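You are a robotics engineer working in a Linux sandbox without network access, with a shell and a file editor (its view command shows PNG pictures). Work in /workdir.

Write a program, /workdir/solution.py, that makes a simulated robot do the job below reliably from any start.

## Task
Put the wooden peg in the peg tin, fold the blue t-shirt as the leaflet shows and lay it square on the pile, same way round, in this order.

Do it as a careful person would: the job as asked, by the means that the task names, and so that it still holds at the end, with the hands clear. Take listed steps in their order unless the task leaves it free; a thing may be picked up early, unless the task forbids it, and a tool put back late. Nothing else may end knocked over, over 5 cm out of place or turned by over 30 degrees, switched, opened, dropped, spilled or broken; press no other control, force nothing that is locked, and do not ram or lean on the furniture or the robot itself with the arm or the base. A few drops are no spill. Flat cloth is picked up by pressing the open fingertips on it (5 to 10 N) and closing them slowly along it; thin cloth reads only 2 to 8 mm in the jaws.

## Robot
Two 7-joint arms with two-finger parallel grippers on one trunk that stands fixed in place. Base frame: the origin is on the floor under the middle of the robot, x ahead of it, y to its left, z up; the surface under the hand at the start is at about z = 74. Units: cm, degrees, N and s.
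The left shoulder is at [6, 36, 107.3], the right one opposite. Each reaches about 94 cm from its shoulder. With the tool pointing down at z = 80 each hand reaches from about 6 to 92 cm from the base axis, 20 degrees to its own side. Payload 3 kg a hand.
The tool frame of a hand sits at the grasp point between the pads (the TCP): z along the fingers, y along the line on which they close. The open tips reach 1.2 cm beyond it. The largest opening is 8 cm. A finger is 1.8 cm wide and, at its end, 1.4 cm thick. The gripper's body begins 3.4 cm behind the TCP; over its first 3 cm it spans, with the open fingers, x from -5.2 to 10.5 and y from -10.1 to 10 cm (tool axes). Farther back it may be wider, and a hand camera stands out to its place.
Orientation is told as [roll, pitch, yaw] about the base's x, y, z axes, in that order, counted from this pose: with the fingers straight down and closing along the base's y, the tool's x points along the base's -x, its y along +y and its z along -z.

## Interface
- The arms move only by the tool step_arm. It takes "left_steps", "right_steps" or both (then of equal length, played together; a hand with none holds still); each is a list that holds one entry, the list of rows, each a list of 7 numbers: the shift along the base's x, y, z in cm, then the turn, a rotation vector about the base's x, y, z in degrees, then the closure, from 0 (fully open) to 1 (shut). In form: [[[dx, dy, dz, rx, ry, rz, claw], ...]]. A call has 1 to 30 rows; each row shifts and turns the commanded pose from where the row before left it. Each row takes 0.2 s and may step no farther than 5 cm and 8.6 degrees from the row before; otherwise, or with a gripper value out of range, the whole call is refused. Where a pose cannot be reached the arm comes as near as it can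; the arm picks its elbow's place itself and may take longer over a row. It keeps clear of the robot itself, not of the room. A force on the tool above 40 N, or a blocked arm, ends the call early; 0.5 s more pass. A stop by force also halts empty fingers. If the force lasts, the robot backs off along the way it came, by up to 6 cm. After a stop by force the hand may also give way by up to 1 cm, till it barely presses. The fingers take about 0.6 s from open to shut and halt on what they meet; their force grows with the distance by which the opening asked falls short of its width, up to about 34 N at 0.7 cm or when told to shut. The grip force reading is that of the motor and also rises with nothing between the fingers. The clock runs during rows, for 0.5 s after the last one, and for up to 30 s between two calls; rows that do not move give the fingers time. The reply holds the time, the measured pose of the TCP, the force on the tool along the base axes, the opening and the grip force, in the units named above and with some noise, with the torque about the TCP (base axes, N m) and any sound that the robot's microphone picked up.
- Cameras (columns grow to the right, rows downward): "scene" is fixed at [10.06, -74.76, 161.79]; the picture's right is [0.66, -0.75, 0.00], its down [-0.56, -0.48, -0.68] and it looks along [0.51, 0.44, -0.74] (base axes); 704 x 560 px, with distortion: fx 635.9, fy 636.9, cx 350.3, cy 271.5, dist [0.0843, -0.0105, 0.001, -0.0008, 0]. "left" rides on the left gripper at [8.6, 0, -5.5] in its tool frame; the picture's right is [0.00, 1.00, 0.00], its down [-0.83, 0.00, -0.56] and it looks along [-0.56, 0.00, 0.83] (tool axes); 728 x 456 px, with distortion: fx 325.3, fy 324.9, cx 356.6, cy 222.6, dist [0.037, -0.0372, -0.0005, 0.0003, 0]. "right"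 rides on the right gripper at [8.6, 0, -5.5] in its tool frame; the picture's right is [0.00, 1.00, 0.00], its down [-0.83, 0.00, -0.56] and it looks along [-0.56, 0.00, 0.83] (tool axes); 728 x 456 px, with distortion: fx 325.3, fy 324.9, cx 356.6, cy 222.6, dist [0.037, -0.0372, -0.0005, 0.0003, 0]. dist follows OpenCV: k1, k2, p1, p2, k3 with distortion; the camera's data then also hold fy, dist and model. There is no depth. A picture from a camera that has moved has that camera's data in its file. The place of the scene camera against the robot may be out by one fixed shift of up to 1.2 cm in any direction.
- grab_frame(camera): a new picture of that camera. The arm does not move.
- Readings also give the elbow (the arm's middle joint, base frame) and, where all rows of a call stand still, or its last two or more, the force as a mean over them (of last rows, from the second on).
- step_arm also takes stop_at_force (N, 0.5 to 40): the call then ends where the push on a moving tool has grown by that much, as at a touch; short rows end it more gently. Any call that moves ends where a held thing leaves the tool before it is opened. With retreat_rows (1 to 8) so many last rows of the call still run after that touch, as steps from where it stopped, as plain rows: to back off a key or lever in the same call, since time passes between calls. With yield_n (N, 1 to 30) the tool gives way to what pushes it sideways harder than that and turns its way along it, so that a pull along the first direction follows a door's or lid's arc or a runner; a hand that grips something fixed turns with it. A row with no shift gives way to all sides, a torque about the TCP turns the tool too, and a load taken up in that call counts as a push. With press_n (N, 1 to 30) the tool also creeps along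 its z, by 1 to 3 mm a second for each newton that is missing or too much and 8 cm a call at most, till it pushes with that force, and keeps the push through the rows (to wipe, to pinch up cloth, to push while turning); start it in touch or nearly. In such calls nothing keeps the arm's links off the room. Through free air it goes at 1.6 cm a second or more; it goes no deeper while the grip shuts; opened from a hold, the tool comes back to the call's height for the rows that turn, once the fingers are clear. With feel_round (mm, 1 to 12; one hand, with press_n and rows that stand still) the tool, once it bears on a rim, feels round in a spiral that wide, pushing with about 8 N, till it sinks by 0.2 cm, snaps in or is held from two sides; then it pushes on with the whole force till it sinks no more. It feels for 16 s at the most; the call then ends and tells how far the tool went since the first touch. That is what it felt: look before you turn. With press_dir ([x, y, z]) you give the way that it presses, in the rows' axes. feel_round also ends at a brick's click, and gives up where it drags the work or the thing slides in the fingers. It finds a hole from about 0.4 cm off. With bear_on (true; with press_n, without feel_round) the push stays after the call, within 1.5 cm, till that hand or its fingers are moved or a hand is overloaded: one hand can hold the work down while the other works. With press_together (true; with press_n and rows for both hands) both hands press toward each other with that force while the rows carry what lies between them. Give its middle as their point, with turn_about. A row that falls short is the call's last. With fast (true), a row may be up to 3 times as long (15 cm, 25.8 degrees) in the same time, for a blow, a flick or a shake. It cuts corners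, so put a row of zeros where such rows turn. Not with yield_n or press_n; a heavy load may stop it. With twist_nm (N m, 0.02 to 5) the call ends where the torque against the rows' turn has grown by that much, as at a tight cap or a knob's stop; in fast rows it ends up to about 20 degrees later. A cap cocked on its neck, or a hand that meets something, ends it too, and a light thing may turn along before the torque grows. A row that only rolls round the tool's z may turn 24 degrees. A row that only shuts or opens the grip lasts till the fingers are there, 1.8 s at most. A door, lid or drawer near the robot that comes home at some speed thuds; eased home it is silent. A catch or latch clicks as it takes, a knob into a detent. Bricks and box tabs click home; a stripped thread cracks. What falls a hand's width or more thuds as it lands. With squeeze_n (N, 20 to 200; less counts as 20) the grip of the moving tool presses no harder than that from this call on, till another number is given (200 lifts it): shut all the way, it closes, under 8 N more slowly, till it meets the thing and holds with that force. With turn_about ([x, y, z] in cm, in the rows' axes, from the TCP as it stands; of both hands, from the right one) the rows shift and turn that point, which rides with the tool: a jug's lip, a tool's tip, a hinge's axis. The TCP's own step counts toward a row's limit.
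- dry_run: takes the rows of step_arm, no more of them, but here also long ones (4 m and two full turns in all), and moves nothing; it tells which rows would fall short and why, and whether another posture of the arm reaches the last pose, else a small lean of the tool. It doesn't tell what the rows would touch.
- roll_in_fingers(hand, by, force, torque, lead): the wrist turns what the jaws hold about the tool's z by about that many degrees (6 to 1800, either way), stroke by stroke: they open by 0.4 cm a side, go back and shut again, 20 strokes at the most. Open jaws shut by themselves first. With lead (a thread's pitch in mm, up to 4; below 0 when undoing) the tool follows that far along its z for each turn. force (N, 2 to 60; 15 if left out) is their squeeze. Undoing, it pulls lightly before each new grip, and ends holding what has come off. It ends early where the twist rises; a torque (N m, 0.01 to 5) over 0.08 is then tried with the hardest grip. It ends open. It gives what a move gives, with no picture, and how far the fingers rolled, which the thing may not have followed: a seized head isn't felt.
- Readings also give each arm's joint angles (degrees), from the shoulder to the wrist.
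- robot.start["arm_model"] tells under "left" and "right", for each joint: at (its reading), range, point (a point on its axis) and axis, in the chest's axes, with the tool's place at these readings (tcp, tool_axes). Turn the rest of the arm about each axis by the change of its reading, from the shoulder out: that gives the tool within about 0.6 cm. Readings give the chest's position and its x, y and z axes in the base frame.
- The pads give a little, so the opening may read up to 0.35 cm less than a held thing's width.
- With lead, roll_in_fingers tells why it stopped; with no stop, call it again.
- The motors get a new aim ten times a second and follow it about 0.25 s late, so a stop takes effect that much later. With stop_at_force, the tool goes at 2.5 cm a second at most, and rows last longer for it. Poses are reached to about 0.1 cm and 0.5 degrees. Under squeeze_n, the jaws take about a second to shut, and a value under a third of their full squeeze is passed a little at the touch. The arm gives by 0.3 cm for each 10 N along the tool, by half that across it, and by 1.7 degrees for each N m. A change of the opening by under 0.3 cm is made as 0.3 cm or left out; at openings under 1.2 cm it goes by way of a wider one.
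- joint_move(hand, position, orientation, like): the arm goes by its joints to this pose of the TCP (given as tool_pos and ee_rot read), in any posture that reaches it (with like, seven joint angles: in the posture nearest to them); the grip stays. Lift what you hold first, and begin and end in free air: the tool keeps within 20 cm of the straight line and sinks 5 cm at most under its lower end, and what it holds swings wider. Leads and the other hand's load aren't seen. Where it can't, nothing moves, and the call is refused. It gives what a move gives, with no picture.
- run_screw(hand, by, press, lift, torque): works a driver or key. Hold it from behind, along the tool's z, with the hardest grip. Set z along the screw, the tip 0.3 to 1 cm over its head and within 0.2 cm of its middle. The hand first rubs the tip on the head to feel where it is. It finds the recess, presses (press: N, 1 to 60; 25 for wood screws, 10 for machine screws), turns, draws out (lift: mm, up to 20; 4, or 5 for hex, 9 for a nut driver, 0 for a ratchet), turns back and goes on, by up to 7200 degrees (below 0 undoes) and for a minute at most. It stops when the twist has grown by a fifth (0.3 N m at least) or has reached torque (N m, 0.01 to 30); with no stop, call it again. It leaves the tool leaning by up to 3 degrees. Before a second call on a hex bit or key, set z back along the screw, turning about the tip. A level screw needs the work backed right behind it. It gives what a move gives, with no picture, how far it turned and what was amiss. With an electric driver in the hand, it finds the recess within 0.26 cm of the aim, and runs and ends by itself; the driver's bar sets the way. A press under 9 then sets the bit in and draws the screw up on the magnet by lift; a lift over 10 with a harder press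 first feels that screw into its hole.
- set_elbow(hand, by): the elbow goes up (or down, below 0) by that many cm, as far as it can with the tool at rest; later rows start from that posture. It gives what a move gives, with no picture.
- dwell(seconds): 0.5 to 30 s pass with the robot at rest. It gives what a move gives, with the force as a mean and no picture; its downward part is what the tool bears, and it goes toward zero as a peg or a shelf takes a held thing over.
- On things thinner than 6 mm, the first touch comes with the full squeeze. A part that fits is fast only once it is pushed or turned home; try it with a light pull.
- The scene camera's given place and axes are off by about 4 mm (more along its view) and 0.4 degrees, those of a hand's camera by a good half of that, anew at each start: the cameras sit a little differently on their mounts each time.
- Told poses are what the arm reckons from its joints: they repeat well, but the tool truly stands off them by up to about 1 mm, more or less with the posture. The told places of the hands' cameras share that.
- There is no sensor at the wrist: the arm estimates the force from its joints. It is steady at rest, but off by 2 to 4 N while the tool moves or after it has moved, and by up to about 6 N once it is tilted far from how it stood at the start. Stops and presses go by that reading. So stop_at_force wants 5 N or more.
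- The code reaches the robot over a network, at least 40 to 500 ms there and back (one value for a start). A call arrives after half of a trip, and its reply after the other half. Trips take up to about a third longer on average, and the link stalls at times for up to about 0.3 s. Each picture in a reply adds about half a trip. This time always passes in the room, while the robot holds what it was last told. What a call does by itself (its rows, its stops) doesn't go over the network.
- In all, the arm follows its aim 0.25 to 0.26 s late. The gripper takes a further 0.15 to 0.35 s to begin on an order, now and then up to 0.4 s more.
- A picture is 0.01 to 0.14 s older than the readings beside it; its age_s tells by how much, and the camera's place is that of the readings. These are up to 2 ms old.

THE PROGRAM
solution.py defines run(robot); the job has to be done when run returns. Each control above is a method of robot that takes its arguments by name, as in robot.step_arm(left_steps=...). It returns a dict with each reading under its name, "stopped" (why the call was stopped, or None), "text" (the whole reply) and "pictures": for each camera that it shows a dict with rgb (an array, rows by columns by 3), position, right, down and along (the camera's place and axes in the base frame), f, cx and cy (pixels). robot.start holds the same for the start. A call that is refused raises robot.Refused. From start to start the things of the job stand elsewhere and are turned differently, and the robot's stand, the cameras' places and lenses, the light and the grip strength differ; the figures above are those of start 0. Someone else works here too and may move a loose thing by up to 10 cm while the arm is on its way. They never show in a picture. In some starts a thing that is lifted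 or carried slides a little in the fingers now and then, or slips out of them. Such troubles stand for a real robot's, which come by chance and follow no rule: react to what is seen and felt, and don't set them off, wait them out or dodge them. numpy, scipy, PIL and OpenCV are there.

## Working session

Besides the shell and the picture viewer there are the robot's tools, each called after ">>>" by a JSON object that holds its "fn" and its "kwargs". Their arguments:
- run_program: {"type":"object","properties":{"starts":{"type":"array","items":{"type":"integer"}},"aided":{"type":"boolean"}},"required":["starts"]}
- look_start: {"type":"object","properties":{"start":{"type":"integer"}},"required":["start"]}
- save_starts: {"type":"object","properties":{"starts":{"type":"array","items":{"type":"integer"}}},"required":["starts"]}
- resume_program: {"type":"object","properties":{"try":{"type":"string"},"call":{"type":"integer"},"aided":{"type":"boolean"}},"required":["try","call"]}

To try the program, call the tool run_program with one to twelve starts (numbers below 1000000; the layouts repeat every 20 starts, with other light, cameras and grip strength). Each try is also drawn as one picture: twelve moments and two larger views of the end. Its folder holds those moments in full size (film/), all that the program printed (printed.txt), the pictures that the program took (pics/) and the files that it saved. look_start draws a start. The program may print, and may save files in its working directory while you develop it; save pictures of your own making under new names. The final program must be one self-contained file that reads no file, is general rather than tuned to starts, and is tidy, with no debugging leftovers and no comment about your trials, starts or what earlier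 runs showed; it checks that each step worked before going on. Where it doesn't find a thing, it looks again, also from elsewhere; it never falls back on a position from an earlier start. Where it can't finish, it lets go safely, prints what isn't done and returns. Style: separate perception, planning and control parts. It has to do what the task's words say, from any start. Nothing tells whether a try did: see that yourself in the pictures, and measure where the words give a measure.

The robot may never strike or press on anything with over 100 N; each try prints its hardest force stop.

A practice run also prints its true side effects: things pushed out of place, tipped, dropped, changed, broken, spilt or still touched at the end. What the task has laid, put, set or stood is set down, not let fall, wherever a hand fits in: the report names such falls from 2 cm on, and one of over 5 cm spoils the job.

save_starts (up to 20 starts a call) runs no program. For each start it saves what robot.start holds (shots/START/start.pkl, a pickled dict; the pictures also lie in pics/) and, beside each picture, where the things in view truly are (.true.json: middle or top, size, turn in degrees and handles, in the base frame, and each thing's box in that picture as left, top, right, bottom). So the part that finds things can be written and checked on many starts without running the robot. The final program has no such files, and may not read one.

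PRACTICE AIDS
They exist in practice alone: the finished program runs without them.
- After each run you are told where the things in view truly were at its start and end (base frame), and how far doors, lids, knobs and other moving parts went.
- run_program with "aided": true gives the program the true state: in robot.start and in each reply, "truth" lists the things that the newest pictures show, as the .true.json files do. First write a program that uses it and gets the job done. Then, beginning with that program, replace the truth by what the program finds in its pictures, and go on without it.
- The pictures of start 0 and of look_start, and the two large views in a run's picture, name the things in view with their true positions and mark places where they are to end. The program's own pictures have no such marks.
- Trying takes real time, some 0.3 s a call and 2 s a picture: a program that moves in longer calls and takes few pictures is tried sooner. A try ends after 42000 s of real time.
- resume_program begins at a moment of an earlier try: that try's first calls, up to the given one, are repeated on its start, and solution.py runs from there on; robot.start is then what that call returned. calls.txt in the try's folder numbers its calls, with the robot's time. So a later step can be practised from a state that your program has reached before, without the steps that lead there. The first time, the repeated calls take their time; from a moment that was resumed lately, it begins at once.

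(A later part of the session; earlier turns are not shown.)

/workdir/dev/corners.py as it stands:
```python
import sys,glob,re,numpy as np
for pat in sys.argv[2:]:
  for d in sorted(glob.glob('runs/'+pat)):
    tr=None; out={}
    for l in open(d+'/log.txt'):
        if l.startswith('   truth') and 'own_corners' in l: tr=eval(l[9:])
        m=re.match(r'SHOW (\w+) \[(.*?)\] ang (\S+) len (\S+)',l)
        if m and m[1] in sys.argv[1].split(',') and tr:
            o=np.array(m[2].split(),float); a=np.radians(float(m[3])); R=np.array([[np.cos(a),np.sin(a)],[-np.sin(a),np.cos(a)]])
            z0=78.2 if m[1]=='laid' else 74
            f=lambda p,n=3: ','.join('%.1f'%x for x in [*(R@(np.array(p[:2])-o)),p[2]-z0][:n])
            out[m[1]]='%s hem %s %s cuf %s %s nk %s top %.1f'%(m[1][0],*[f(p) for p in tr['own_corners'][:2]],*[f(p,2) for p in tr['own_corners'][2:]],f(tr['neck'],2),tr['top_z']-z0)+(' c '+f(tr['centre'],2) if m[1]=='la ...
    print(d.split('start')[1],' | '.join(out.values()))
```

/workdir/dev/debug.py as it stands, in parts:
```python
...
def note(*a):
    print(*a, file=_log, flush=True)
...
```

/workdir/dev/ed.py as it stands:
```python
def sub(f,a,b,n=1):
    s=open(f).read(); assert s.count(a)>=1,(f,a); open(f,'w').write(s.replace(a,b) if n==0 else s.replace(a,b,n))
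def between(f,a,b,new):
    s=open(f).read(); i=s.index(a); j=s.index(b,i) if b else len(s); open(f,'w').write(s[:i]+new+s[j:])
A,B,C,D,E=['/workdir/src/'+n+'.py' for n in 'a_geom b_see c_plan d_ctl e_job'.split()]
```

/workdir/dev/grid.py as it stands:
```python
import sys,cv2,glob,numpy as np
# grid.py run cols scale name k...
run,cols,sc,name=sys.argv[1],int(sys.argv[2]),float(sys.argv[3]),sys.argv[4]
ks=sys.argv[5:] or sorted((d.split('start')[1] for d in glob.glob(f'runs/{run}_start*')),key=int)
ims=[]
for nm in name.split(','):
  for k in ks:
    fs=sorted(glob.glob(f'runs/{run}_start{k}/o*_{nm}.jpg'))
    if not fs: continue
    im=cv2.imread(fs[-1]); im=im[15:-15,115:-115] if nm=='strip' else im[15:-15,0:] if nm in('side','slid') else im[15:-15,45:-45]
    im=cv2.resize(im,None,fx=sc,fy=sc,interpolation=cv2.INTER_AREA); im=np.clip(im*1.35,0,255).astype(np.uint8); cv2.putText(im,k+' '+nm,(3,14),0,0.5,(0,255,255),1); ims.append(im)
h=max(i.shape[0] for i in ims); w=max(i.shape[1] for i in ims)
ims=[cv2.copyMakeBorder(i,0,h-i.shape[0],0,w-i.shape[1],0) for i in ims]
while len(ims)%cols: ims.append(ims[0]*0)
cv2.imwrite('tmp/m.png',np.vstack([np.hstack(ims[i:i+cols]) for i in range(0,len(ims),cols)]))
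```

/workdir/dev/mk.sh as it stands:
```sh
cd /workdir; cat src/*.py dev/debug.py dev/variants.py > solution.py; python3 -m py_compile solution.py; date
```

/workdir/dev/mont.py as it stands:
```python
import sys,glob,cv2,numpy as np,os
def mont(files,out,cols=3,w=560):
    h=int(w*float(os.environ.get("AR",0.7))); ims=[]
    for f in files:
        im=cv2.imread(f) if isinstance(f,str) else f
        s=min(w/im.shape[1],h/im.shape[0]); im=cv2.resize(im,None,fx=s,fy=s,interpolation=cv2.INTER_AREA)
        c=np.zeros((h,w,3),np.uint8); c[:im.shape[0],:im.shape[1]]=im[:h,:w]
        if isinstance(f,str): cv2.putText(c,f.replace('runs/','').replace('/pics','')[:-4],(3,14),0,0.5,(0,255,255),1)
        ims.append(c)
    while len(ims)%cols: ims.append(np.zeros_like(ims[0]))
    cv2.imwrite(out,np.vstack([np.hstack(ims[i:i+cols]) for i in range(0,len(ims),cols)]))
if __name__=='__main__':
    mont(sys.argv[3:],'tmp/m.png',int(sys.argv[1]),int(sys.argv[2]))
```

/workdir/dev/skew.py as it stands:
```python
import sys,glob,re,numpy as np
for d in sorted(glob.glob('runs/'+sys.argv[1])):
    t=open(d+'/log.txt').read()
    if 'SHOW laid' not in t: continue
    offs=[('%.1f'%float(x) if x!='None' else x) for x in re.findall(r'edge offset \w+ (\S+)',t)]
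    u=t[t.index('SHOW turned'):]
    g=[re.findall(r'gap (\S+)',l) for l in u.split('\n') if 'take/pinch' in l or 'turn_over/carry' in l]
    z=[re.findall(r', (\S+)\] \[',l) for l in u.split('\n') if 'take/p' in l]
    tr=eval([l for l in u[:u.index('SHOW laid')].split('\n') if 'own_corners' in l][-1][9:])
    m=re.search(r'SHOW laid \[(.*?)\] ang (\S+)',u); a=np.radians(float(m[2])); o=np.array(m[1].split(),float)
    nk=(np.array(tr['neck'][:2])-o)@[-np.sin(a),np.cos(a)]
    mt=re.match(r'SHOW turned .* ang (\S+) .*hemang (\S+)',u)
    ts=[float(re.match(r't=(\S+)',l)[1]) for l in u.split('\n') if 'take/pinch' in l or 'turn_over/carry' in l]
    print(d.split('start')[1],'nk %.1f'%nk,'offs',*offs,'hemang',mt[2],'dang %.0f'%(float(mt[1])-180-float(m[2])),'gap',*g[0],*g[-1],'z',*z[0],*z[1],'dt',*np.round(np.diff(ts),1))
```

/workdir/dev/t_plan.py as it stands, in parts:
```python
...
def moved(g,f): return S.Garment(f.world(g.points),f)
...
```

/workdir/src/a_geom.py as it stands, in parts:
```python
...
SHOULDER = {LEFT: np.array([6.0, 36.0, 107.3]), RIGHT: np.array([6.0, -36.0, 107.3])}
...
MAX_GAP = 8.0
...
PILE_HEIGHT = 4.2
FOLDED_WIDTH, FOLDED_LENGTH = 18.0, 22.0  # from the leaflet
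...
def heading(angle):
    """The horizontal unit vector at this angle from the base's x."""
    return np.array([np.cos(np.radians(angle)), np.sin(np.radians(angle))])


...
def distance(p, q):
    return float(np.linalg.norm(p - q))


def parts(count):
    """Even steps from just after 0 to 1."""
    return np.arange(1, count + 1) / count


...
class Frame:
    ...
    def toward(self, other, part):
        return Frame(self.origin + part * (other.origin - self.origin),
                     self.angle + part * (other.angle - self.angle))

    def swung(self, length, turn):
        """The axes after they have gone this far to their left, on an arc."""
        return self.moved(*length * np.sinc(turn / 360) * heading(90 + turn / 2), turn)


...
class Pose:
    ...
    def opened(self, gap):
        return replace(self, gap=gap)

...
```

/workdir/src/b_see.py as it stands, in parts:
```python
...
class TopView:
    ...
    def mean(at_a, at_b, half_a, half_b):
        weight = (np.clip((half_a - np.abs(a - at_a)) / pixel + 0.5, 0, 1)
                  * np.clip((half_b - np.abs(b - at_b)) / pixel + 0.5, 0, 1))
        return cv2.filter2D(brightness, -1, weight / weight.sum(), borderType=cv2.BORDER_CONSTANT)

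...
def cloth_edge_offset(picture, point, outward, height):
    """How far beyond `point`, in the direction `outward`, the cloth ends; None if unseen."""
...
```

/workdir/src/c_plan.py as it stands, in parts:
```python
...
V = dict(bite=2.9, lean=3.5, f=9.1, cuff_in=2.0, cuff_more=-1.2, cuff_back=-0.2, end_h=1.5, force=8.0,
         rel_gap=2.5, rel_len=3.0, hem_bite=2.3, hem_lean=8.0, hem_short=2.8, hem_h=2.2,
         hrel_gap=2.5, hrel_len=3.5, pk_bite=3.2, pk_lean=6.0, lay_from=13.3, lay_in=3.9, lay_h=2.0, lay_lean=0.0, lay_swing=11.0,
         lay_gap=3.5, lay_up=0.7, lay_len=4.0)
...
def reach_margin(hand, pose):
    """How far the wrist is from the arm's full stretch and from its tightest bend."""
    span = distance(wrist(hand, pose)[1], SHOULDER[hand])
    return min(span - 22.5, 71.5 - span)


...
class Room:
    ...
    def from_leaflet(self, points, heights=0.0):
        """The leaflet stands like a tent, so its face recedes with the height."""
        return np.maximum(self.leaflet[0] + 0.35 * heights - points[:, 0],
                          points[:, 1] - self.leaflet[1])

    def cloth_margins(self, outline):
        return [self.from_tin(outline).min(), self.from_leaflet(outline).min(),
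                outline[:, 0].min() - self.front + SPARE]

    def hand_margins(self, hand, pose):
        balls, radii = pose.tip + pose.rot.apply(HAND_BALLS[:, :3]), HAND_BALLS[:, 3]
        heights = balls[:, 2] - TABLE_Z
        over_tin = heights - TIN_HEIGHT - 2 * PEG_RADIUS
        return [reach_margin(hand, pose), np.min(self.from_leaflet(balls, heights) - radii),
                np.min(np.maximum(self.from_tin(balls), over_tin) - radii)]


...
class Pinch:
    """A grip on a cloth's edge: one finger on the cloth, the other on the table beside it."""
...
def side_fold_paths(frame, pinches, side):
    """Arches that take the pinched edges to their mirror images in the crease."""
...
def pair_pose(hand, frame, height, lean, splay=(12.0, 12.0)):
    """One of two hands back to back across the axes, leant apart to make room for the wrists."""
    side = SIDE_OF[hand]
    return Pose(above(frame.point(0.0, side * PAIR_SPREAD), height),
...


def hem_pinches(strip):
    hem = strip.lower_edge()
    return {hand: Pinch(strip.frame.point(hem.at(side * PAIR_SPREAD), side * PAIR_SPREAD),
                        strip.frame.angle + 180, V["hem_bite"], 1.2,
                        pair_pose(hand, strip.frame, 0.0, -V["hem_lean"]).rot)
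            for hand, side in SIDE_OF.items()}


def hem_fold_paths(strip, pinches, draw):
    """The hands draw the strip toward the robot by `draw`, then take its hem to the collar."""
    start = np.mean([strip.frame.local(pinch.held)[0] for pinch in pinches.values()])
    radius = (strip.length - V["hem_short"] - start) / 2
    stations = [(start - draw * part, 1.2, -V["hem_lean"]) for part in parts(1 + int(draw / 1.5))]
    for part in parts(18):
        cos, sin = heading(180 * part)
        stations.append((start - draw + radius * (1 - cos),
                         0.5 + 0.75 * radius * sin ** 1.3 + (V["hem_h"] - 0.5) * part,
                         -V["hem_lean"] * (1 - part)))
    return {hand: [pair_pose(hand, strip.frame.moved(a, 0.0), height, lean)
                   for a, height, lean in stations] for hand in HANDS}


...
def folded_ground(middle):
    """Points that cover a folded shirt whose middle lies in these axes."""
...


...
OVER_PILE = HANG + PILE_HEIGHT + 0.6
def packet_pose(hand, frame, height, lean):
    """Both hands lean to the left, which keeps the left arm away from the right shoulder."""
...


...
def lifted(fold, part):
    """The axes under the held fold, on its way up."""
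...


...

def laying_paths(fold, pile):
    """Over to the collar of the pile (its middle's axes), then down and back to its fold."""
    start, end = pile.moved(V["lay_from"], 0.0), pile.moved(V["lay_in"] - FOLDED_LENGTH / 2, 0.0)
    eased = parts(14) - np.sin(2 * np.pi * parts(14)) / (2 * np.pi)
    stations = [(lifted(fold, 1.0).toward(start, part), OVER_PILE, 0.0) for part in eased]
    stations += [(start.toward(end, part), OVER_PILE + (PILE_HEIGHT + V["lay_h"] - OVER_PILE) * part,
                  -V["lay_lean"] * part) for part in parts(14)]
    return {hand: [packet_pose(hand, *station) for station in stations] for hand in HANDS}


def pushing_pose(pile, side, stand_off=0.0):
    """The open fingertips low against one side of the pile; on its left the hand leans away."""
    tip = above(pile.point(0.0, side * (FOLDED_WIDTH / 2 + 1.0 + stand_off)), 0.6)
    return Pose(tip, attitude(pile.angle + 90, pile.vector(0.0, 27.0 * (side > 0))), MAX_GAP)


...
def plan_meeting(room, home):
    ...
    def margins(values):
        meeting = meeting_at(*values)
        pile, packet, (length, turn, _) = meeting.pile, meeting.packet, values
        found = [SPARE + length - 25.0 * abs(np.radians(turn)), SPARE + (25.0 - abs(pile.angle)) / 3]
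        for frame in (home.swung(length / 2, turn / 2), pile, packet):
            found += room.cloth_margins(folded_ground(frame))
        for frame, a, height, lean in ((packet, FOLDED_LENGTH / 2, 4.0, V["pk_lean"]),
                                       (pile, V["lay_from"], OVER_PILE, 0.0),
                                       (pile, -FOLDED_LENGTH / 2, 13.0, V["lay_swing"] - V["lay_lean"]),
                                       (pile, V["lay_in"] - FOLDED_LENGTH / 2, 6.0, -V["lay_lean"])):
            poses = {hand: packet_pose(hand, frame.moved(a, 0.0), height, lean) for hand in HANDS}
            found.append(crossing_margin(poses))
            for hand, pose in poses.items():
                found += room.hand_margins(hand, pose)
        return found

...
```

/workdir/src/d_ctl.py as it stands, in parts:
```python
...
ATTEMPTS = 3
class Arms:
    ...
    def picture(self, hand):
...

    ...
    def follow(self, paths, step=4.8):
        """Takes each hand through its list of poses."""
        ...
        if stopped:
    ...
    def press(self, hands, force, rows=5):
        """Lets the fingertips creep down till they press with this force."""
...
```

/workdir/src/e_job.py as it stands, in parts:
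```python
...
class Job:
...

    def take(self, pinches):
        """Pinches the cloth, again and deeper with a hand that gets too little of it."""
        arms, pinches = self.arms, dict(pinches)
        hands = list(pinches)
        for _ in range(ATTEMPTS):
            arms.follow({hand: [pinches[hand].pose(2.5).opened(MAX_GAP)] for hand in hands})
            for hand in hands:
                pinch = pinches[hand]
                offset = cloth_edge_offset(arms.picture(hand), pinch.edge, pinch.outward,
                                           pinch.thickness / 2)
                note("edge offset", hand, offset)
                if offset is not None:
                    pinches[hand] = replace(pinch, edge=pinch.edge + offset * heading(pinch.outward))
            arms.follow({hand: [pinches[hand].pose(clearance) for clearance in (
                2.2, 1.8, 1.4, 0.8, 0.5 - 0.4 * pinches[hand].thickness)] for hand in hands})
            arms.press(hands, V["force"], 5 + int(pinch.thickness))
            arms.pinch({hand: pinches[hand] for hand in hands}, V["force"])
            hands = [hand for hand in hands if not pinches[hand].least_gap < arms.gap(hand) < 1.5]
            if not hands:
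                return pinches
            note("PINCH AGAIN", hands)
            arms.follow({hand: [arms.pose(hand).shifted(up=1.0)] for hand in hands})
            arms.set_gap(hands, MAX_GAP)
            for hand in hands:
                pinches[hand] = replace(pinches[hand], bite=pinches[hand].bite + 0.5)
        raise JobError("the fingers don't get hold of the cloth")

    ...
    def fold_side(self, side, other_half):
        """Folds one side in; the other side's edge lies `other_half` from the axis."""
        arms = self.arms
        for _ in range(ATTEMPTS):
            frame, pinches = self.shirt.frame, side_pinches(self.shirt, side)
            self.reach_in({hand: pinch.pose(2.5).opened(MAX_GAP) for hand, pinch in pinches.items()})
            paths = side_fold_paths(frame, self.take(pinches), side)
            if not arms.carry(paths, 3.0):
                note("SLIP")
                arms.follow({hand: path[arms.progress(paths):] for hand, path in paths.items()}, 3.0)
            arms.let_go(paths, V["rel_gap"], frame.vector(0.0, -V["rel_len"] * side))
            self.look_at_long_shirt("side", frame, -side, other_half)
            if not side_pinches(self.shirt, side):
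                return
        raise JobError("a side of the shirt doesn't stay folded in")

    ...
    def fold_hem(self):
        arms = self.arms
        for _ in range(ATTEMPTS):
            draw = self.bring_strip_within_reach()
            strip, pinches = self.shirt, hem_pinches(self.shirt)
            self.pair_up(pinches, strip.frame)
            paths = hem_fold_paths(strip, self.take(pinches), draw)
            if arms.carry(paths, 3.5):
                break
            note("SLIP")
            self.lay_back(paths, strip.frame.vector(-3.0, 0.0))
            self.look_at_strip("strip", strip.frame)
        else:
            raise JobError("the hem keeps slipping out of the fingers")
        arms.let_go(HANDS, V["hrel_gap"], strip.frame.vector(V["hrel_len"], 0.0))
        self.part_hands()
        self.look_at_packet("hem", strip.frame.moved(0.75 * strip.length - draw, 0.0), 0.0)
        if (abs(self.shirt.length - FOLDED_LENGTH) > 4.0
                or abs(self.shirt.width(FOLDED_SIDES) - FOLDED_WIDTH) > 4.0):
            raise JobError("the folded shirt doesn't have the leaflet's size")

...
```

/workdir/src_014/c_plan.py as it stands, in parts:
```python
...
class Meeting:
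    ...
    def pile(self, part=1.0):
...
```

```bash
cd /workdir && (cd dev; python3 - <<'X'
from ed import *
between(C,"def laying_paths(","def pushing_pose",'''def laying_stations():
    """Place from the pile's middle, height and lean of the hands as they lay the packet down.

    Its free end first hangs down behind the pile and is then drawn over the edge, so that it trails.
    """
    return np.array([(V["lay_from"], OVER_PILE, -V["lay_reach"]),
                     (V["lay_edge"], PILE_HEIGHT + V["lay_edge_h"], -V["lay_reach"]),
                     (V["lay_mid"], PILE_HEIGHT + V["lay_mid_h"], -V["lay_reach"]),
                     (V["lay_in"] - FOLDED_LENGTH / 2, PILE_HEIGHT + V["lay_h"], -V["lay_lean"])])


def laying_paths(fold, pile):
    """Over to the collar of the pile (its middle's axes), then down and back to its fold."""
    stations = laying_stations()
    beyond, height, lean = stations[0]
    eased = parts(14) - np.sin(2 * np.pi * parts(14)) / (2 * np.pi)
    way = [(lifted(fold, 1.0).toward(pile.moved(beyond, 0.0), part), height, lean * part)
           for part in eased]
    for start, end in zip(stations, stations[1:]):
        for part in parts(1 + int(distance(start[:2], end[:2]) / 2.2)):
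            a, height, lean = start + part * (end - start)
            way.append((pile.moved(a, 0.0), height, lean))
    return {hand: [packet_pose(hand, *place) for place in way] for hand in HANDS}


''')
between(C,"        for frame in (home.swung(length / 2","            found.append(crossing",'''        for frame in (home.swung(length / 2, turn / 2), pile, pile.moved(6.0, 0.0), packet):
            found += room.cloth_margins(folded_ground(frame))
        for frame, a, height, lean in ((packet, FOLDED_LENGTH / 2, 4.0, V["pk_lean"]),
                                       (pile, *laying_stations()[0]), (pile, *laying_stations()[-1]),
                                       (pile, -FOLDED_LENGTH / 2, 13.0, V["lay_swing"] - V["lay_lean"])):
            poses = {hand: packet_pose(hand, frame.moved(a, 0.0), height, lean) for hand in HANDS}
''')
sub(C,"lay_from=13.3, lay_in=3.9,","lay_from=15.5, lay_reach=12.0, lay_edge=13.0, lay_edge_h=16.5, lay_mid=3.0, lay_mid_h=8.5, lay_in=4.2,")
sub(C,"pk_bite=3.2","pk_bite=3.3")
sub(C,'''        return [reach_margin(hand, pose), np.min(self.from_leaflet(balls, heights) - radii),
''','''        from_other_base = np.linalg.norm(balls[:, :2] - SHOULDER[hand][:2] * [1, -1], axis=1) - 9.8
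        return [reach_margin(hand, pose), np.min(from_other_base - radii),
                np.min(self.from_leaflet(balls, heights) - radii),
''')
between(C,"def hem_pinches(","def hem_fold_paths",'''def hem_pinches(strip):
    poses = {hand: pair_pose(hand, strip.frame, 0.0, -V["hem_lean"]) for hand in HANDS}
    return {hand: Pinch(pose.tip[:2], strip.frame.angle + 180, V["hem_bite"], 1.2, pose.rot)
            for hand, pose in poses.items()}


''')
between(E,"    def take(self","            hands = [hand for hand in hands if not",'''    def aim(self, pinches, abreast):
        """Corrects pinches by a close look; hands that are to stay abreast get one correction."""
        arms, offsets = self.arms, {}
        arms.follow({hand: [pinch.pose(2.5).opened(MAX_GAP)] for hand, pinch in pinches.items()})
        for hand, pinch in pinches.items():
            offset = cloth_edge_offset(arms.picture(hand), pinch.edge, pinch.outward, pinch.thickness / 2)
            note("edge offset", hand, offset)
            if offset is not None:
                offsets[hand] = offset
        if abreast and offsets:
            offsets = dict.fromkeys(pinches, np.mean(list(offsets.values())))
        return {hand: replace(pinch, edge=pinch.edge + offsets.get(hand, 0.0) * heading(pinch.outward))
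                for hand, pinch in pinches.items()}

    def take(self, pinches, abreast):
        """Pinches the cloth, again and deeper with a hand that gets too little of it."""
        arms, pinches = self.arms, dict(pinches)
        hands = list(pinches)
        for _ in range(ATTEMPTS):
            aimed = self.aim({hand: pinches[hand] for hand in hands}, abreast)
            pinches.update(aimed)
            arms.follow({hand: [pinch.pose(clearance) for clearance in (
                2.2, 1.8, 1.4, 0.8, 0.55 - 0.55 * pinch.thickness)] for hand, pinch in aimed.items()})
            arms.press(hands, V["force"], 8)
            arms.pinch(aimed, V["force"])
''')
sub(E,"side_fold_paths(frame, self.take(pinches), side)","side_fold_paths(frame, self.take(pinches, False), side)")
sub(E,"self.take(pinches), draw","self.take(pinches, True), draw"); sub(E,"self.take(pinches)\n","self.take(pinches, True)\n")
X
); cat > dev/variants.py <<'E'
_C = [dict(), dict(lay_from=16.5, lay_edge=15.0, lay_edge_h=15.5, lay_mid=4.0, lay_mid_h=6.0), dict(lay_from=15.5, lay_edge=11.0, lay_edge_h=17.0, lay_mid=2.0, lay_mid_h=9.0, lay_reach=20.0)]
_B = [dict(), dict(hem_short=2.4, hrel_len=4.5, hem_h=2.0)]
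_K = (1, 3, 4, 6, 8, 16, 17, 18, 19, 13, 12, 9)
VARIANTS = {k: {**_C[i % 3], **_B[i % 2]} for i, k in enumerate(_K)}
E
sh dev/mk.sh; python3 dev/t_plan.py | awk -F'|' '{print substr($1,1,9),$2,$4}' | paste - - 
```

```text
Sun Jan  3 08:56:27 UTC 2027
0 1 1.4 0  [0. 0. 0.] 2.0 #27   [12.8 20.1  0.3] 2.0 #24 	1 1 7.3 0  [ 2.4 -0.1  1.1] 2.0 #27   [21.8 -4.9 -0.1] 2.0 #32 
2 1 4.5 0  [ 1.   5.5 -0.2] 2.0 #3   [35.3 29.9 -1.4] 2.0 #9 	3 1 3.3 0  [ 2.6 -0.   0.8] 2.0 #27   [19.5 -0.8 -0. ] 2.0 #32 
4 1 2.3 0  [0. 0. 0.] 2.0 #27   [18.4 25.2  0.1] 2.0 #24 	5 1 0.5 0  [-0.1  4.2  0.2] 2.0 #2   [26.7  6.8  1.7] 2.0 #13 
6 -1 4.4   [-0.9 -3.4 -1.6] 2.0 #14   [22.8 -5.1  0.8] 2.0 #32 	7 1 3.8 0  [0.  5.1 0.7] 2.0 #3   [22.9 11.1 -0.3] 2.0 #32 
8 1 7.3 0  [ 0.   5.3 -0.4] 2.0 #3   [ 22.7 -11.1   3.4] 2.0 #24 	9 1 4.1 0  [ 0.  13.2 -4.2] 2.0 #3   [33.5 44.7 -0.5] 2.0 #24 
10 1 10.0  [-0.   8.3 -1.2] 2.0 #3   [37.1 42.1 -0.1] 2.0 #24 	11 -1 -0.  [-0.  -2.9 -1.2] 2.0 #14   [25.9 22.8 -0. ] 2.0 #24 
12 -1 2.0  [ 5.4 -0.7  1.1] 1.6 #1   [18.7  8.2  0.3] 2.0 #24 	13 1 8.6   [-0.1  8.4 -2.1] 2.0 #3   [ 31.2 -16.1   4.4] 2.0 #24 
14 1 4.4   [0. 0. 0.] 2.0 #27   [21.3 -1.7  2.4] 1.9 #13 	15 1 10.0  [0. 0. 0.] 2.0 #27   [22.6 28.3  0.1] 1.9 #9 
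16 1 2.3   [-0.1 10.5 -1.6] 2.0 #2   [27.2 33.4 17.9] 0.6 #24 	17 1 5.3   [0. 0. 0.] 2.0 #28   [13.1 -6.3  0.8] 1.2 #43 
18 -1 2.9  [ 0.6 -2.5 -1.4] 2.0 #14   [11.4 20.9  0.1] 2.0 #24 	19 1 4.9   [0.4 4.5 1.7] 2.0 #3   [24.2 -5.4  0.6] 2.0 #32 
```

>>> {"fn": "run_program", "kwargs": {"starts": [161,163,164,166,168,176,177,178,179,173,112,169], "aided": true}}

```text
start 161: the program ran to its end; ended at 284 s after 115 calls; force stops 0; side effects: none; picture: runs/018_start161/film.png
truly, at the start (base frame, cm): wooden peg middle [31.2, 8.4, 74.8], turned -30.0 degrees; peg tin middle [68.1, 12.4, 76.5], turned 160.0 degrees; blue t-shirt middle [46.6, -19.9, 74.2], its own corners (two of the hem, then the upper outer ends) [[24.5, -38.0, 74.2], [22.5, -4.8, 74.2], [56.5, 5.9, 74.3], [59.6, -44.4, 74.3]], the middle of its top edge [66.9, -18.7, 74.2], 100% lying open; folded blue t-shirt middle [51.8, -62.7, 77.1], turned -69.0 degrees; folded blue t-shirt middle [52.6, -61.8, 75.0], turned -72.0 degrees; t-shirt leaflet middle [79.9, -60.6, 87.3], turned -88.0 degrees
truly, at the end (base frame, cm): wooden peg middle [67.9, 12.5, 77.3], turned -21.0 degrees; peg tin middle [68.1, 12.4, 76.5], turned 160.0 degrees; blue t-shirt middle [50.9, -62.2, 79.3], its own corners (two of the hem, then the upper outer ends) [[59.8, -56.9, 78.8], [61.8, -62.5, 79.1], [51.8, -54.3, 79.9], [56.1, -67.1, 79.3]], the middle of its top edge [61.3, -57.9, 78.3], 26% lying open; folded blue t-shirt middle [51.2, -62.3, 77.1], turned -72.0 degrees; folded blue t-shirt middle [52.6, -61.8, 75.0], turned -73.0 degrees; t-shirt leaflet middle [79.9, -60.6, 87.3], turned -88.0 degrees

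start 163: the program ran to its end; ended at 238 s after 115 calls; force stops 0; side effects: none; picture: runs/018_start163/film.png
truly, at the start (base frame, cm): wooden peg middle [43.9, 12.0, 74.8], turned 90.0 degrees; peg tin middle [54.6, 20.2, 76.5], turned -119.0 degrees; blue t-shirt middle [48.0, -20.4, 74.2], its own corners (two of the hem, then the upper outer ends) [[25.0, -37.3, 74.2], [24.7, -4.0, 74.2], [59.2, 5.0, 74.3], [59.8, -45.5, 74.3]], the middle of its top edge [68.3, -20.2, 74.2], 100% lying open
truly, at the end (base frame, cm): wooden peg middle [54.7, 20.2, 77.3], turned -17.0 degrees; peg tin middle [54.6, 20.3, 76.5], turned -119.0 degrees; blue t-shirt middle [48.3, -61.5, 79.4], its own corners (two of the hem, then the upper outer ends) [[57.3, -56.2, 78.9], [58.6, -63.8, 79.2], [50.9, -54.3, 80.1], [53.0, -67.8, 80.1]], the middle of its top edge [59.6, -59.5, 77.9], 26% lying open; folded blue t-shirt middle [48.2, -60.7, 77.1], turned -79.0 degrees; folded blue t-shirt middle [49.3, -60.2, 75.0], turned -79.0 degrees; t-shirt leaflet middle [77.1, -66.0, 87.3], turned -87.0 degrees

start 164: the program ran to its end; ended at 214 s after 107 calls; force stops 0; side effects: none; picture: runs/018_start164/film.png
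truly, at the start (base frame, cm): wooden peg middle [31.1, 19.8, 74.8], turned 63.0 degrees; peg tin middle [41.5, 8.0, 76.5], turned 134.0 degrees; blue t-shirt middle [48.1, -18.1, 74.2], its own corners (two of the hem, then the upper outer ends) [[26.4, -36.6, 74.2], [23.7, -3.4, 74.2], [57.5, 7.9, 74.3], [61.6, -42.4, 74.3]], the middle of its top edge [68.3, -16.5, 74.2], 100% lying open; t-shirt leaflet middle [81.6, -50.6, 87.3], turned -92.0 degrees; folded blue t-shirt middle [40.0, -60.0, 77.1], turned -107.0 degrees
truly, at the end (base frame, cm): wooden peg middle [41.6, 8.1, 77.3], turned -41.0 degrees; peg tin middle [41.6, 8.1, 76.5], turned 134.0 degrees; blue t-shirt middle [39.4, -59.8, 79.5], its own corners (two of the hem, then the upper outer ends) [[49.8, -60.3, 79.1], [46.7, -67.6, 78.5], [45.2, -54.9, 80.1], [40.2, -67.3, 80.0]], the middle of its top edge [50.3, -63.5, 78.2], 26% lying open; folded blue t-shirt middle [39.7, -59.8, 77.1], turned -110.0 degrees; folded blue t-shirt middle [40.4, -60.2, 75.0], turned -110.0 degrees

start 166: the program ran to its end; ended at 323 s after 133 calls; force stops 2, the hardest at 46 N; side effects: none; picture: runs/018_start166/film.png
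truly, at the start (base frame, cm): wooden peg middle [36.1, 10.7, 74.8], turned -107.0 degrees; peg tin middle [53.6, 19.1, 76.5], turned -21.0 degrees; blue t-shirt middle [49.2, -14.4, 74.2], its own corners (two of the hem, then the upper outer ends) [[28.5, -34.0, 74.2], [24.1, -1.0, 74.2], [57.2, 12.1, 74.3], [63.9, -37.9, 74.3]], the middle of its top edge [69.3, -11.7, 74.2], 100% lying open; t-shirt leaflet middle [77.6, -64.9, 87.3], turned -81.0 degrees; folded blue t-shirt middle [45.1, -65.3, 77.1], turned -75.0 degrees
truly, at the end (base frame, cm): wooden peg middle [53.7, 18.9, 77.5], turned 162.0 degrees; peg tin middle [53.8, 19.7, 76.5], turned -22.0 degrees; blue t-shirt middle [44.6, -65.3, 79.3], its own corners (two of the hem, then the upper outer ends) [[54.1, -58.3, 78.7], [56.1, -67.5, 78.7], [43.9, -56.8, 79.5], [49.0, -71.3, 80.0]], the middle of its top edge [55.5, -62.1, 78.4], 27% lying open; folded blue t-shirt middle [45.0, -65.2, 77.1], turned -78.0 degrees; folded blue t-shirt middle [46.1, -64.6, 75.0], turned -78.0 degrees; t-shirt leaflet middle [77.6, -64.9, 87.3], turned -81.0 degrees

start 168: the program ran to its end; ended at 253 s after 123 calls; force stops 0; side effects: none; picture: runs/018_start168/film.png
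truly, at the start (base frame, cm): wooden peg middle [33.5, 1.8, 74.8], turned 20.0 degrees; peg tin middle [68.3, 11.5, 76.5], turned -154.0 degrees; blue t-shirt middle [52.1, -24.7, 74.2], its own corners (two of the hem, then the upper outer ends) [[29.8, -42.3, 74.2], [28.2, -9.1, 74.2], [62.4, 1.1, 74.3], [64.7, -49.3, 74.3]], the middle of its top edge [72.4, -23.7, 74.2], 100% lying open; folded blue t-shirt middle [47.4, -64.2, 77.1], turned -69.0 degrees; folded blue t-shirt middle [48.3, -63.3, 75.0], turned -72.0 degrees
truly, at the end (base frame, cm): wooden peg middle [68.2, 11.5, 77.3], turned -21.0 degrees; peg tin middle [68.3, 11.5, 76.5], turned -154.0 degrees; blue t-shirt middle [46.5, -63.6, 79.5], its own corners (two of the hem, then the upper outer ends) [[54.5, -58.4, 78.7], [55.8, -64.3, 78.5], [47.6, -55.5, 80.3], [52.0, -67.9, 79.4]], the middle of its top edge [56.9, -58.8, 78.3], 26% lying open; folded blue t-shirt middle [47.2, -63.7, 77.1], turned -72.0 degrees; folded blue t-shirt middle [48.2, -63.4, 75.0], turned -72.0 degrees; t-shirt leaflet middle [82.9, -69.7, 87.3], turned -83.0 degrees

start 176: the program ran to its end; ended at 235 s after 115 calls; force stops 0; side effects: none; picture: runs/018_start176/film.png
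truly, at the start (base frame, cm): wooden peg middle [45.5, 19.9, 74.8], turned 160.0 degrees; peg tin middle [57.4, 2.2, 76.5], turned 166.0 degrees; blue t-shirt middle [62.9, -25.6, 74.2], its own corners (two of the hem, then the upper outer ends) [[40.3, -43.0, 74.2], [39.2, -9.7, 74.2], [73.6, 0.1, 74.3], [75.2, -50.4, 74.3]], the middle of its top edge [83.2, -24.9, 74.2], 100% lying open
truly, at the end (base frame, cm): wooden peg middle [57.4, 2.0, 77.4], turned 153.0 degrees; peg tin middle [57.5, 2.3, 76.5], turned 166.0 degrees; blue t-shirt middle [55.3, -65.9, 79.3], its own corners (two of the hem, then the upper outer ends) [[65.6, -63.8, 78.7], [65.1, -70.5, 78.9], [59.3, -60.0, 79.8], [56.4, -73.2, 79.4]], the middle of its top edge [66.6, -69.3, 78.4], 27% lying open; folded blue t-shirt middle [55.9, -65.6, 77.1], turned -103.0 degrees; folded blue t-shirt middle [56.7, -66.4, 75.0], turned -104.0 degrees; t-shirt leaflet middle [91.1, -70.4, 87.3], turned -97.0 degrees

start 177: the program ran to its end; ended at 250 s after 108 calls; force stops 1, the hardest at 50 N; side effects: none; picture: runs/018_start177/film.png
truly, at the start (base frame, cm): wooden peg middle [47.3, 24.0, 74.8], turned -23.0 degrees; peg tin middle [58.8, 26.2, 76.5], turned 62.0 degrees; blue t-shirt middle [47.1, -10.4, 74.2], its own corners (two of the hem, then the upper outer ends) [[25.5, -29.1, 74.2], [22.6, 4.1, 74.2], [56.3, 15.7, 74.3], [60.8, -34.5, 74.3]], the middle of its top edge [67.3, -8.6, 74.2], 100% lying open
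truly, at the end (base frame, cm): wooden peg middle [58.6, 26.2, 77.4], turned 169.0 degrees; peg tin middle [58.9, 26.5, 76.5], turned 62.0 degrees; blue t-shirt middle [39.9, -57.6, 79.5], its own corners (two of the hem, then the upper outer ends) [[48.5, -49.8, 78.7], [51.3, -60.9, 79.1], [41.7, -50.2, 80.2], [45.2, -63.0, 79.5]], the middle of its top edge [50.1, -54.6, 78.3], 26% lying open; folded blue t-shirt middle [40.3, -57.7, 77.1], turned -78.0 degrees; folded blue t-shirt middle [41.4, -57.2, 75.0], turned -79.0 degrees; t-shirt leaflet middle [81.5, -54.4, 87.3], turned -101.0 degrees

start 178: the program ran to its end; ended at 230 s after 115 calls; force stops 0; side effects: none; picture: runs/018_start178/film.png
truly, at the start (base frame, cm): wooden peg middle [30.7, 26.1, 74.8], turned 29.0 degrees; peg tin middle [52.2, 19.8, 76.5], turned 130.0 degrees; blue t-shirt middle [49.4, -16.1, 74.2], its own corners (two of the hem, then the upper outer ends) [[27.0, -33.7, 74.2], [25.6, -0.4, 74.2], [59.8, 9.6, 74.3], [62.0, -40.8, 74.3]], the middle of its top edge [69.7, -15.2, 74.2], 100% lying open; t-shirt leaflet middle [78.7, -56.1, 87.3], turned -90.0 degrees
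truly, at the end (base frame, cm): wooden peg middle [52.4, 19.7, 77.4], turned -16.0 degrees; peg tin middle [52.4, 20.1, 76.5], turned 130.0 degrees; blue t-shirt middle [41.5, -52.0, 79.4], its own corners (two of the hem, then the upper outer ends) [[52.8, -51.2, 79.2], [50.6, -59.3, 78.9], [45.5, -46.2, 79.4], [42.3, -59.5, 80.6]], the middle of its top edge [52.8, -54.1, 78.6], 26% lying open; folded blue t-shirt middle [42.4, -52.3, 77.1], turned -104.0 degrees; folded blue t-shirt middle [43.1, -53.1, 75.0], turned -105.0 degrees; t-shirt leaflet middle [78.7, -56.1, 87.3], turned -90.0 degrees

start 179: the program ran to its end; ended at 96 s after 47 calls; force stops 0; side effects: none; picture: runs/018_start179/film.png
truly, at the start (base frame, cm): wooden peg middle [44.0, -0.5, 74.8], turned -68.0 degrees; peg tin middle [33.9, 17.1, 76.5], turned -100.0 degrees; blue t-shirt middle [48.2, -24.4, 74.2], its own corners (two of the hem, then the upper outer ends) [[26.2, -42.5, 74.2], [24.0, -9.3, 74.2], [58.0, 1.6, 74.3], [61.3, -48.8, 74.3]], the middle of its top edge [68.4, -23.0, 74.2], 100% lying open; folded blue t-shirt middle [45.5, -66.7, 77.1], turned -75.0 degrees; folded blue t-shirt middle [46.5, -65.5, 75.0], turned -77.0 degrees
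truly, at the end (base frame, cm): wooden peg middle [34.0, 17.2, 77.4], turned 145.0 degrees; peg tin middle [34.1, 17.4, 76.5], turned -100.0 degrees; blue t-shirt middle [50.2, -23.2, 74.4], its own corners (two of the hem, then the upper outer ends) [[28.2, -38.2, 74.2], [27.8, -18.7, 75.2], [61.0, -26.1, 75.4], [63.5, -44.1, 74.2]], the middle of its top edge [70.1, -18.2, 74.2], 79% lying open; folded blue t-shirt middle [46.5, -65.5, 75.0], turned -77.0 degrees; folded blue t-shirt middle [45.5, -66.7, 77.1], turned -75.0 degrees
EXC JobError('stopped in row 3 (left hand): the arm was blocked (arm near the other arm); the commanded pose is now the measured one')

start 173: the program ran to its end; ended at 287 s after 131 calls; force stops 0; side effects: none; picture: runs/018_start173/film.png
truly, at the start (base frame, cm): wooden peg middle [55.0, 8.1, 74.8], turned 0.0 degrees; peg tin middle [66.2, 23.1, 76.5], turned 12.0 degrees; blue t-shirt middle [60.1, -24.4, 74.2], its own corners (two of the hem, then the upper outer ends) [[38.2, -42.7, 74.2], [35.8, -9.5, 74.2], [69.8, 1.6, 74.3], [73.4, -48.8, 74.3]], the middle of its top edge [80.3, -23.0, 74.2], 100% lying open
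truly, at the end (base frame, cm): wooden peg middle [66.4, 22.9, 77.3], turned -16.0 degrees; peg tin middle [66.2, 23.0, 76.5], turned 12.0 degrees; blue t-shirt middle [59.4, -66.6, 79.3], its own corners (two of the hem, then the upper outer ends) [[67.1, -58.8, 78.8], [70.5, -67.0, 78.7], [59.2, -59.4, 79.8], [64.9, -72.0, 79.1]], the middle of its top edge [69.7, -61.1, 78.3], 27% lying open; folded blue t-shirt middle [60.0, -66.0, 77.1], turned -64.0 degrees; folded blue t-shirt middle [61.0, -66.1, 75.0], turned -65.0 degrees; t-shirt leaflet middle [93.4, -56.5, 87.3], turned -85.0 degrees

start 112: the program ran to its end; ended at 255 s after 123 calls; force stops 0; side effects: none; picture: runs/018_start112/film.png
truly, at the start (base frame, cm): wooden peg middle [50.8, 20.5, 74.8], turned -100.0 degrees; peg tin middle [48.4, 11.3, 76.5], turned -138.0 degrees; blue t-shirt middle [50.1, -19.4, 74.2], its own corners (two of the hem, then the upper outer ends) [[28.2, -37.7, 74.2], [25.8, -4.5, 74.2], [59.8, 6.6, 74.3], [63.4, -43.8, 74.3]], the middle of its top edge [70.3, -18.0, 74.2], 100% lying open; t-shirt leaflet middle [82.6, -49.5, 87.3], turned -86.0 degrees; folded blue t-shirt middle [51.7, -59.1, 77.1], turned -80.0 degrees
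truly, at the end (base frame, cm): wooden peg middle [48.2, 11.1, 77.5], turned 146.0 degrees; peg tin middle [48.6, 11.7, 76.5], turned -138.0 degrees; blue t-shirt middle [51.4, -58.8, 79.4], its own corners (two of the hem, then the upper outer ends) [[60.6, -53.7, 78.9], [62.4, -62.6, 78.6], [53.4, -51.4, 79.2], [55.8, -64.9, 80.3]], the middle of its top edge [62.5, -56.3, 78.2], 27% lying open; folded blue t-shirt middle [51.5, -58.7, 77.1], turned -83.0 degrees; folded blue t-shirt middle [52.7, -58.2, 75.0], turned -83.0 degrees; t-shirt leaflet middle [82.6, -49.5, 87.3], turned -86.0 degrees

start 169: the program ran to its end; ended at 266 s after 123 calls; force stops 0; side effects: none; picture: runs/018_start169/film.png
truly, at the start (base frame, cm): wooden peg middle [36.3, -3.6, 74.8], turned -163.0 degrees; peg tin middle [64.4, 6.1, 76.5], turned 36.0 degrees; blue t-shirt middle [54.1, -30.9, 74.2], its own corners (two of the hem, then the upper outer ends) [[32.8, -49.9, 74.2], [29.4, -16.8, 74.2], [62.9, -4.7, 74.3], [68.1, -54.9, 74.3]], the middle of its top edge [74.3, -28.9, 74.2], 100% lying open; folded blue t-shirt middle [45.5, -68.8, 77.1], turned -121.0 degrees; folded blue t-shirt middle [46.4, -68.5, 75.0], turned -124.0 degrees
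truly, at the end (base frame, cm): wooden peg middle [64.4, 6.0, 77.4], turned 153.0 degrees; peg tin middle [64.5, 6.2, 76.5], turned 36.0 degrees; blue t-shirt middle [44.7, -68.7, 79.5], its own corners (two of the hem, then the upper outer ends) [[55.1, -71.6, 78.7], [50.5, -78.5, 78.9], [50.5, -64.4, 80.1], [43.4, -75.5, 79.7]], the middle of its top edge [53.6, -75.6, 78.3], 26% lying open; folded blue t-shirt middle [45.1, -68.6, 77.1], turned -124.0 degrees; folded blue t-shirt middle [45.6, -68.8, 75.0], turned -125.0 degrees; t-shirt leaflet middle [82.5, -74.3, 87.3], turned -93.0 degrees
```

```bash
cd /workdir; python3 dev/grid.py 018 12 0.42 turned,laid 161 166 177 173 163 168 178 112 164 176 179 169; grep -B1 '!!' runs/018_start*/log.txt | grep -v "as much as was asked\|peg\|^--" | cut -c1-300; python3 dev/corners.py turned,laid 018_start{161,166,177,173,163,168,178,112,164,176,179,169} | sed 's/cuf [^n]*//g'; python3 dev/skew.py '018_*' | cut -d' ' -f1-3,11-26
```

```text
runs/018_start166/log.txt-t=107.2 fold_side/take/pinch | l [26.5, -5.3, 74.3] [-3, 0, 6] F[-1, 1, 1] gap 2.32 gf 1 q[29, 31, 25, 140, -51, 14, 106] | r [55.0, 5.7, 74.3] [-3, 0, 37] F[0, -1, 2] gap 1.33 gf 1 q[28, 46, 13, 102, -22, 35, 18]
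runs/018_start166/log.txt:   !! ['stopped in row 3 (left hand): the force on the tool passed its limit at 46 N (the readings are from after the stop); the commanded pose is now the measured one']
runs/018_start166/log.txt-t=108.7 fold_side/take/pinch | l [26.6, -5.5, 74.3] [-4, 0, 6] F[-3, 1, 1] gap 0.57 gf 1 q[29, 31, 25, 140, -51, 14, 106] | r [55.0, 5.7, 74.3] [-3, 0, 37] F[-1, -1, 1] gap 0.57 gf 2 q[28, 46, 13, 102, -22, 35, 18]
runs/018_start166/log.txt:   !! ['stopped in row 3 (left hand): the force on the tool passed its limit at 45 N (the readings are from after the stop); the commanded pose is now the measured one']
runs/018_start177/log.txt-t=59.4 fold_side/take/pinch | l [24.9, 2.9, 74.2] [-3, 0, 5] F[0, -1, 3] gap 1.62 gf 0 q[49, 22, 4, 156, -28, 0, 85] | r [54.0, 13.7, 74.2] [-3, 0, 38] F[0, 0, 1] gap 1.65 gf 0 q[36, 52, 12, 89, -20, 41, 21]
runs/018_start177/log.txt:   !! ['stopped in row 4 (left hand): the force on the tool passed its limit at 50 N (the readings are from after the stop); the commanded pose is now the measured one']
runs/018_start179/log.txt-t=95.9 fold_side/reach_in/follow | r [49.9, -22.9, 108.5] [0, 18, -4] F[1, -1, -1] gap 7.98 gf 0 q[9, -6, 5, 119, 6, 84, 17]
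runs/018_start179/log.txt:   !! ['stopped in row 3 (left hand): the arm was blocked (arm near the other arm); the commanded pose is now the measured one']
161 t hem 20.3,-0.4,0.4 20.5,2.9,0.4 nk 20.1,-0.6 top 3.4 | l hem 20.6,2.3,0.6 20.8,-3.6,0.9 nk 21.7,0.9 top 3.0 c 10.5,0.2
166 t hem 21.4,-2.8,0.2 21.3,1.9,0.2 nk 19.9,-0.7 top 3.6 | l hem 21.3,4.8,0.5 21.0,-4.7,0.5 nk 21.7,0.8 top 3.1 c 10.4,0.1
177 t hem 20.9,-2.6,0.3 21.4,2.3,0.2 nk 19.8,-0.3 top 3.7 | l hem 20.8,6.3,0.5 21.1,-5.3,0.9 nk 21.4,1.2 top 3.4 c 10.7,0.5
173 t hem 20.7,-1.8,0.4 20.7,3.1,0.6 nk 20.8,-0.3 top 3.5 | l hem 20.9,3.5,0.6 20.3,-5.4,0.5 nk 22.2,0.2 top 3.0 c 10.5,-0.1
163 t hem 20.7,-1.9,0.4 20.6,3.4,0.7 nk 20.4,-0.6 top 3.3 | l hem 21.3,2.6,0.7 21.0,-5.0,1.0 nk 22.7,-1.0 top 3.7 c 11.3,-0.6
168 t hem 20.6,-1.4,0.5 20.9,2.2,0.4 nk 20.3,-0.5 top 3.1 | l hem 20.0,3.0,0.5 19.4,-3.1,0.3 nk 22.1,1.8 top 3.3 c 10.8,0.5
178 t hem 21.2,-1.9,0.4 21.0,3.1,0.5 nk 20.1,0.0 top 3.5 | l hem 21.1,3.3,1.0 20.9,-5.1,0.6 nk 21.8,0.5 top 3.1 c 10.4,-0.1
112 t hem 20.6,-1.7,0.5 20.9,3.3,0.5 nk 20.5,0.1 top 3.7 | l hem 20.7,3.6,0.7 21.1,-5.5,0.4 nk 22.2,0.7 top 3.1 c 10.9,-0.1
164 t hem 20.6,-2.3,0.4 21.1,2.5,0.4 nk 20.8,-0.5 top 3.3 | l hem 20.9,3.0,0.9 20.3,-4.9,0.3 nk 22.4,0.0 top 3.7 c 10.9,0.2
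176 t hem 20.8,-2.6,0.6 21.3,1.6,0.4 nk 21.1,1.1 top 4.2 | l hem 20.1,4.1,0.5 20.9,-2.5,0.6 nk 22.1,-1.1 top 2.8 c 10.3,-0.1
179 
169 t hem 21.1,-1.1,0.5 21.2,2.1,0.5 nk 20.9,0.2 top 3.0 | l hem 21.2,3.1,0.5 21.2,-5.3,0.7 nk 22.2,-1.1 top 3.4 c 11.0,-0.2
112 nk 0.7 0.5 -0.3 hemang 1.3 dang -4 gap 0.85 0.78 0.82 0.75 z 74.9 75.2 74.9 75.0
161 nk 0.9 0.3 -0.2 hemang 1.3 dang 1 gap 0.73 0.73 0.66 0.70 z 74.9 74.6 75.0 74.7
163 nk -1.0 0.5 -0.4 hemang 0.9 dang 2 gap 0.84 0.78 0.76 0.76 z 74.9 74.7 75.0 74.9
164 nk 0.0 0.1 -0.1 hemang 0.3 dang 1 gap 0.75 0.72 0.72 0.69 z 75.0 74.6 75.0 74.9
166 nk 0.8 0.2 -0.6 hemang 2.7 dang 2 gap 0.76 0.72 0.72 0.68 z 74.9 74.8 75.0 74.9
168 nk 1.8 0.2 0.3 hemang -0.4 dang 2 gap 0.77 0.67 0.72 0.65 z 74.8 74.7 75.0 74.8
169 nk -1.1 -0.0 -0.2 hemang -0.6 dang 2 gap 0.76 0.78 0.74 0.74 z 75.0 74.6 75.1 74.8
173 nk 0.2 0.4 -0.5 hemang 1.0 dang 3 gap 0.73 0.82 0.73 0.73 z 74.9 74.6 75.1 74.9
176 nk -1.1 -1.2 -0.1 hemang 0.0 dang 3 gap 0.74 0.78 0.71 0.71 z 74.7 74.6 75.0 74.8
177 nk 1.2 0.3 0.1 hemang 2.5 dang 1 gap 0.76 0.70 0.76 0.68 z 74.8 74.7 75.0 74.9
178 nk 0.5 0.1 -0.3 hemang 1.6 dang 2 gap 0.84 0.87 0.75 0.81 z 74.8 74.6 75.0 74.8
```

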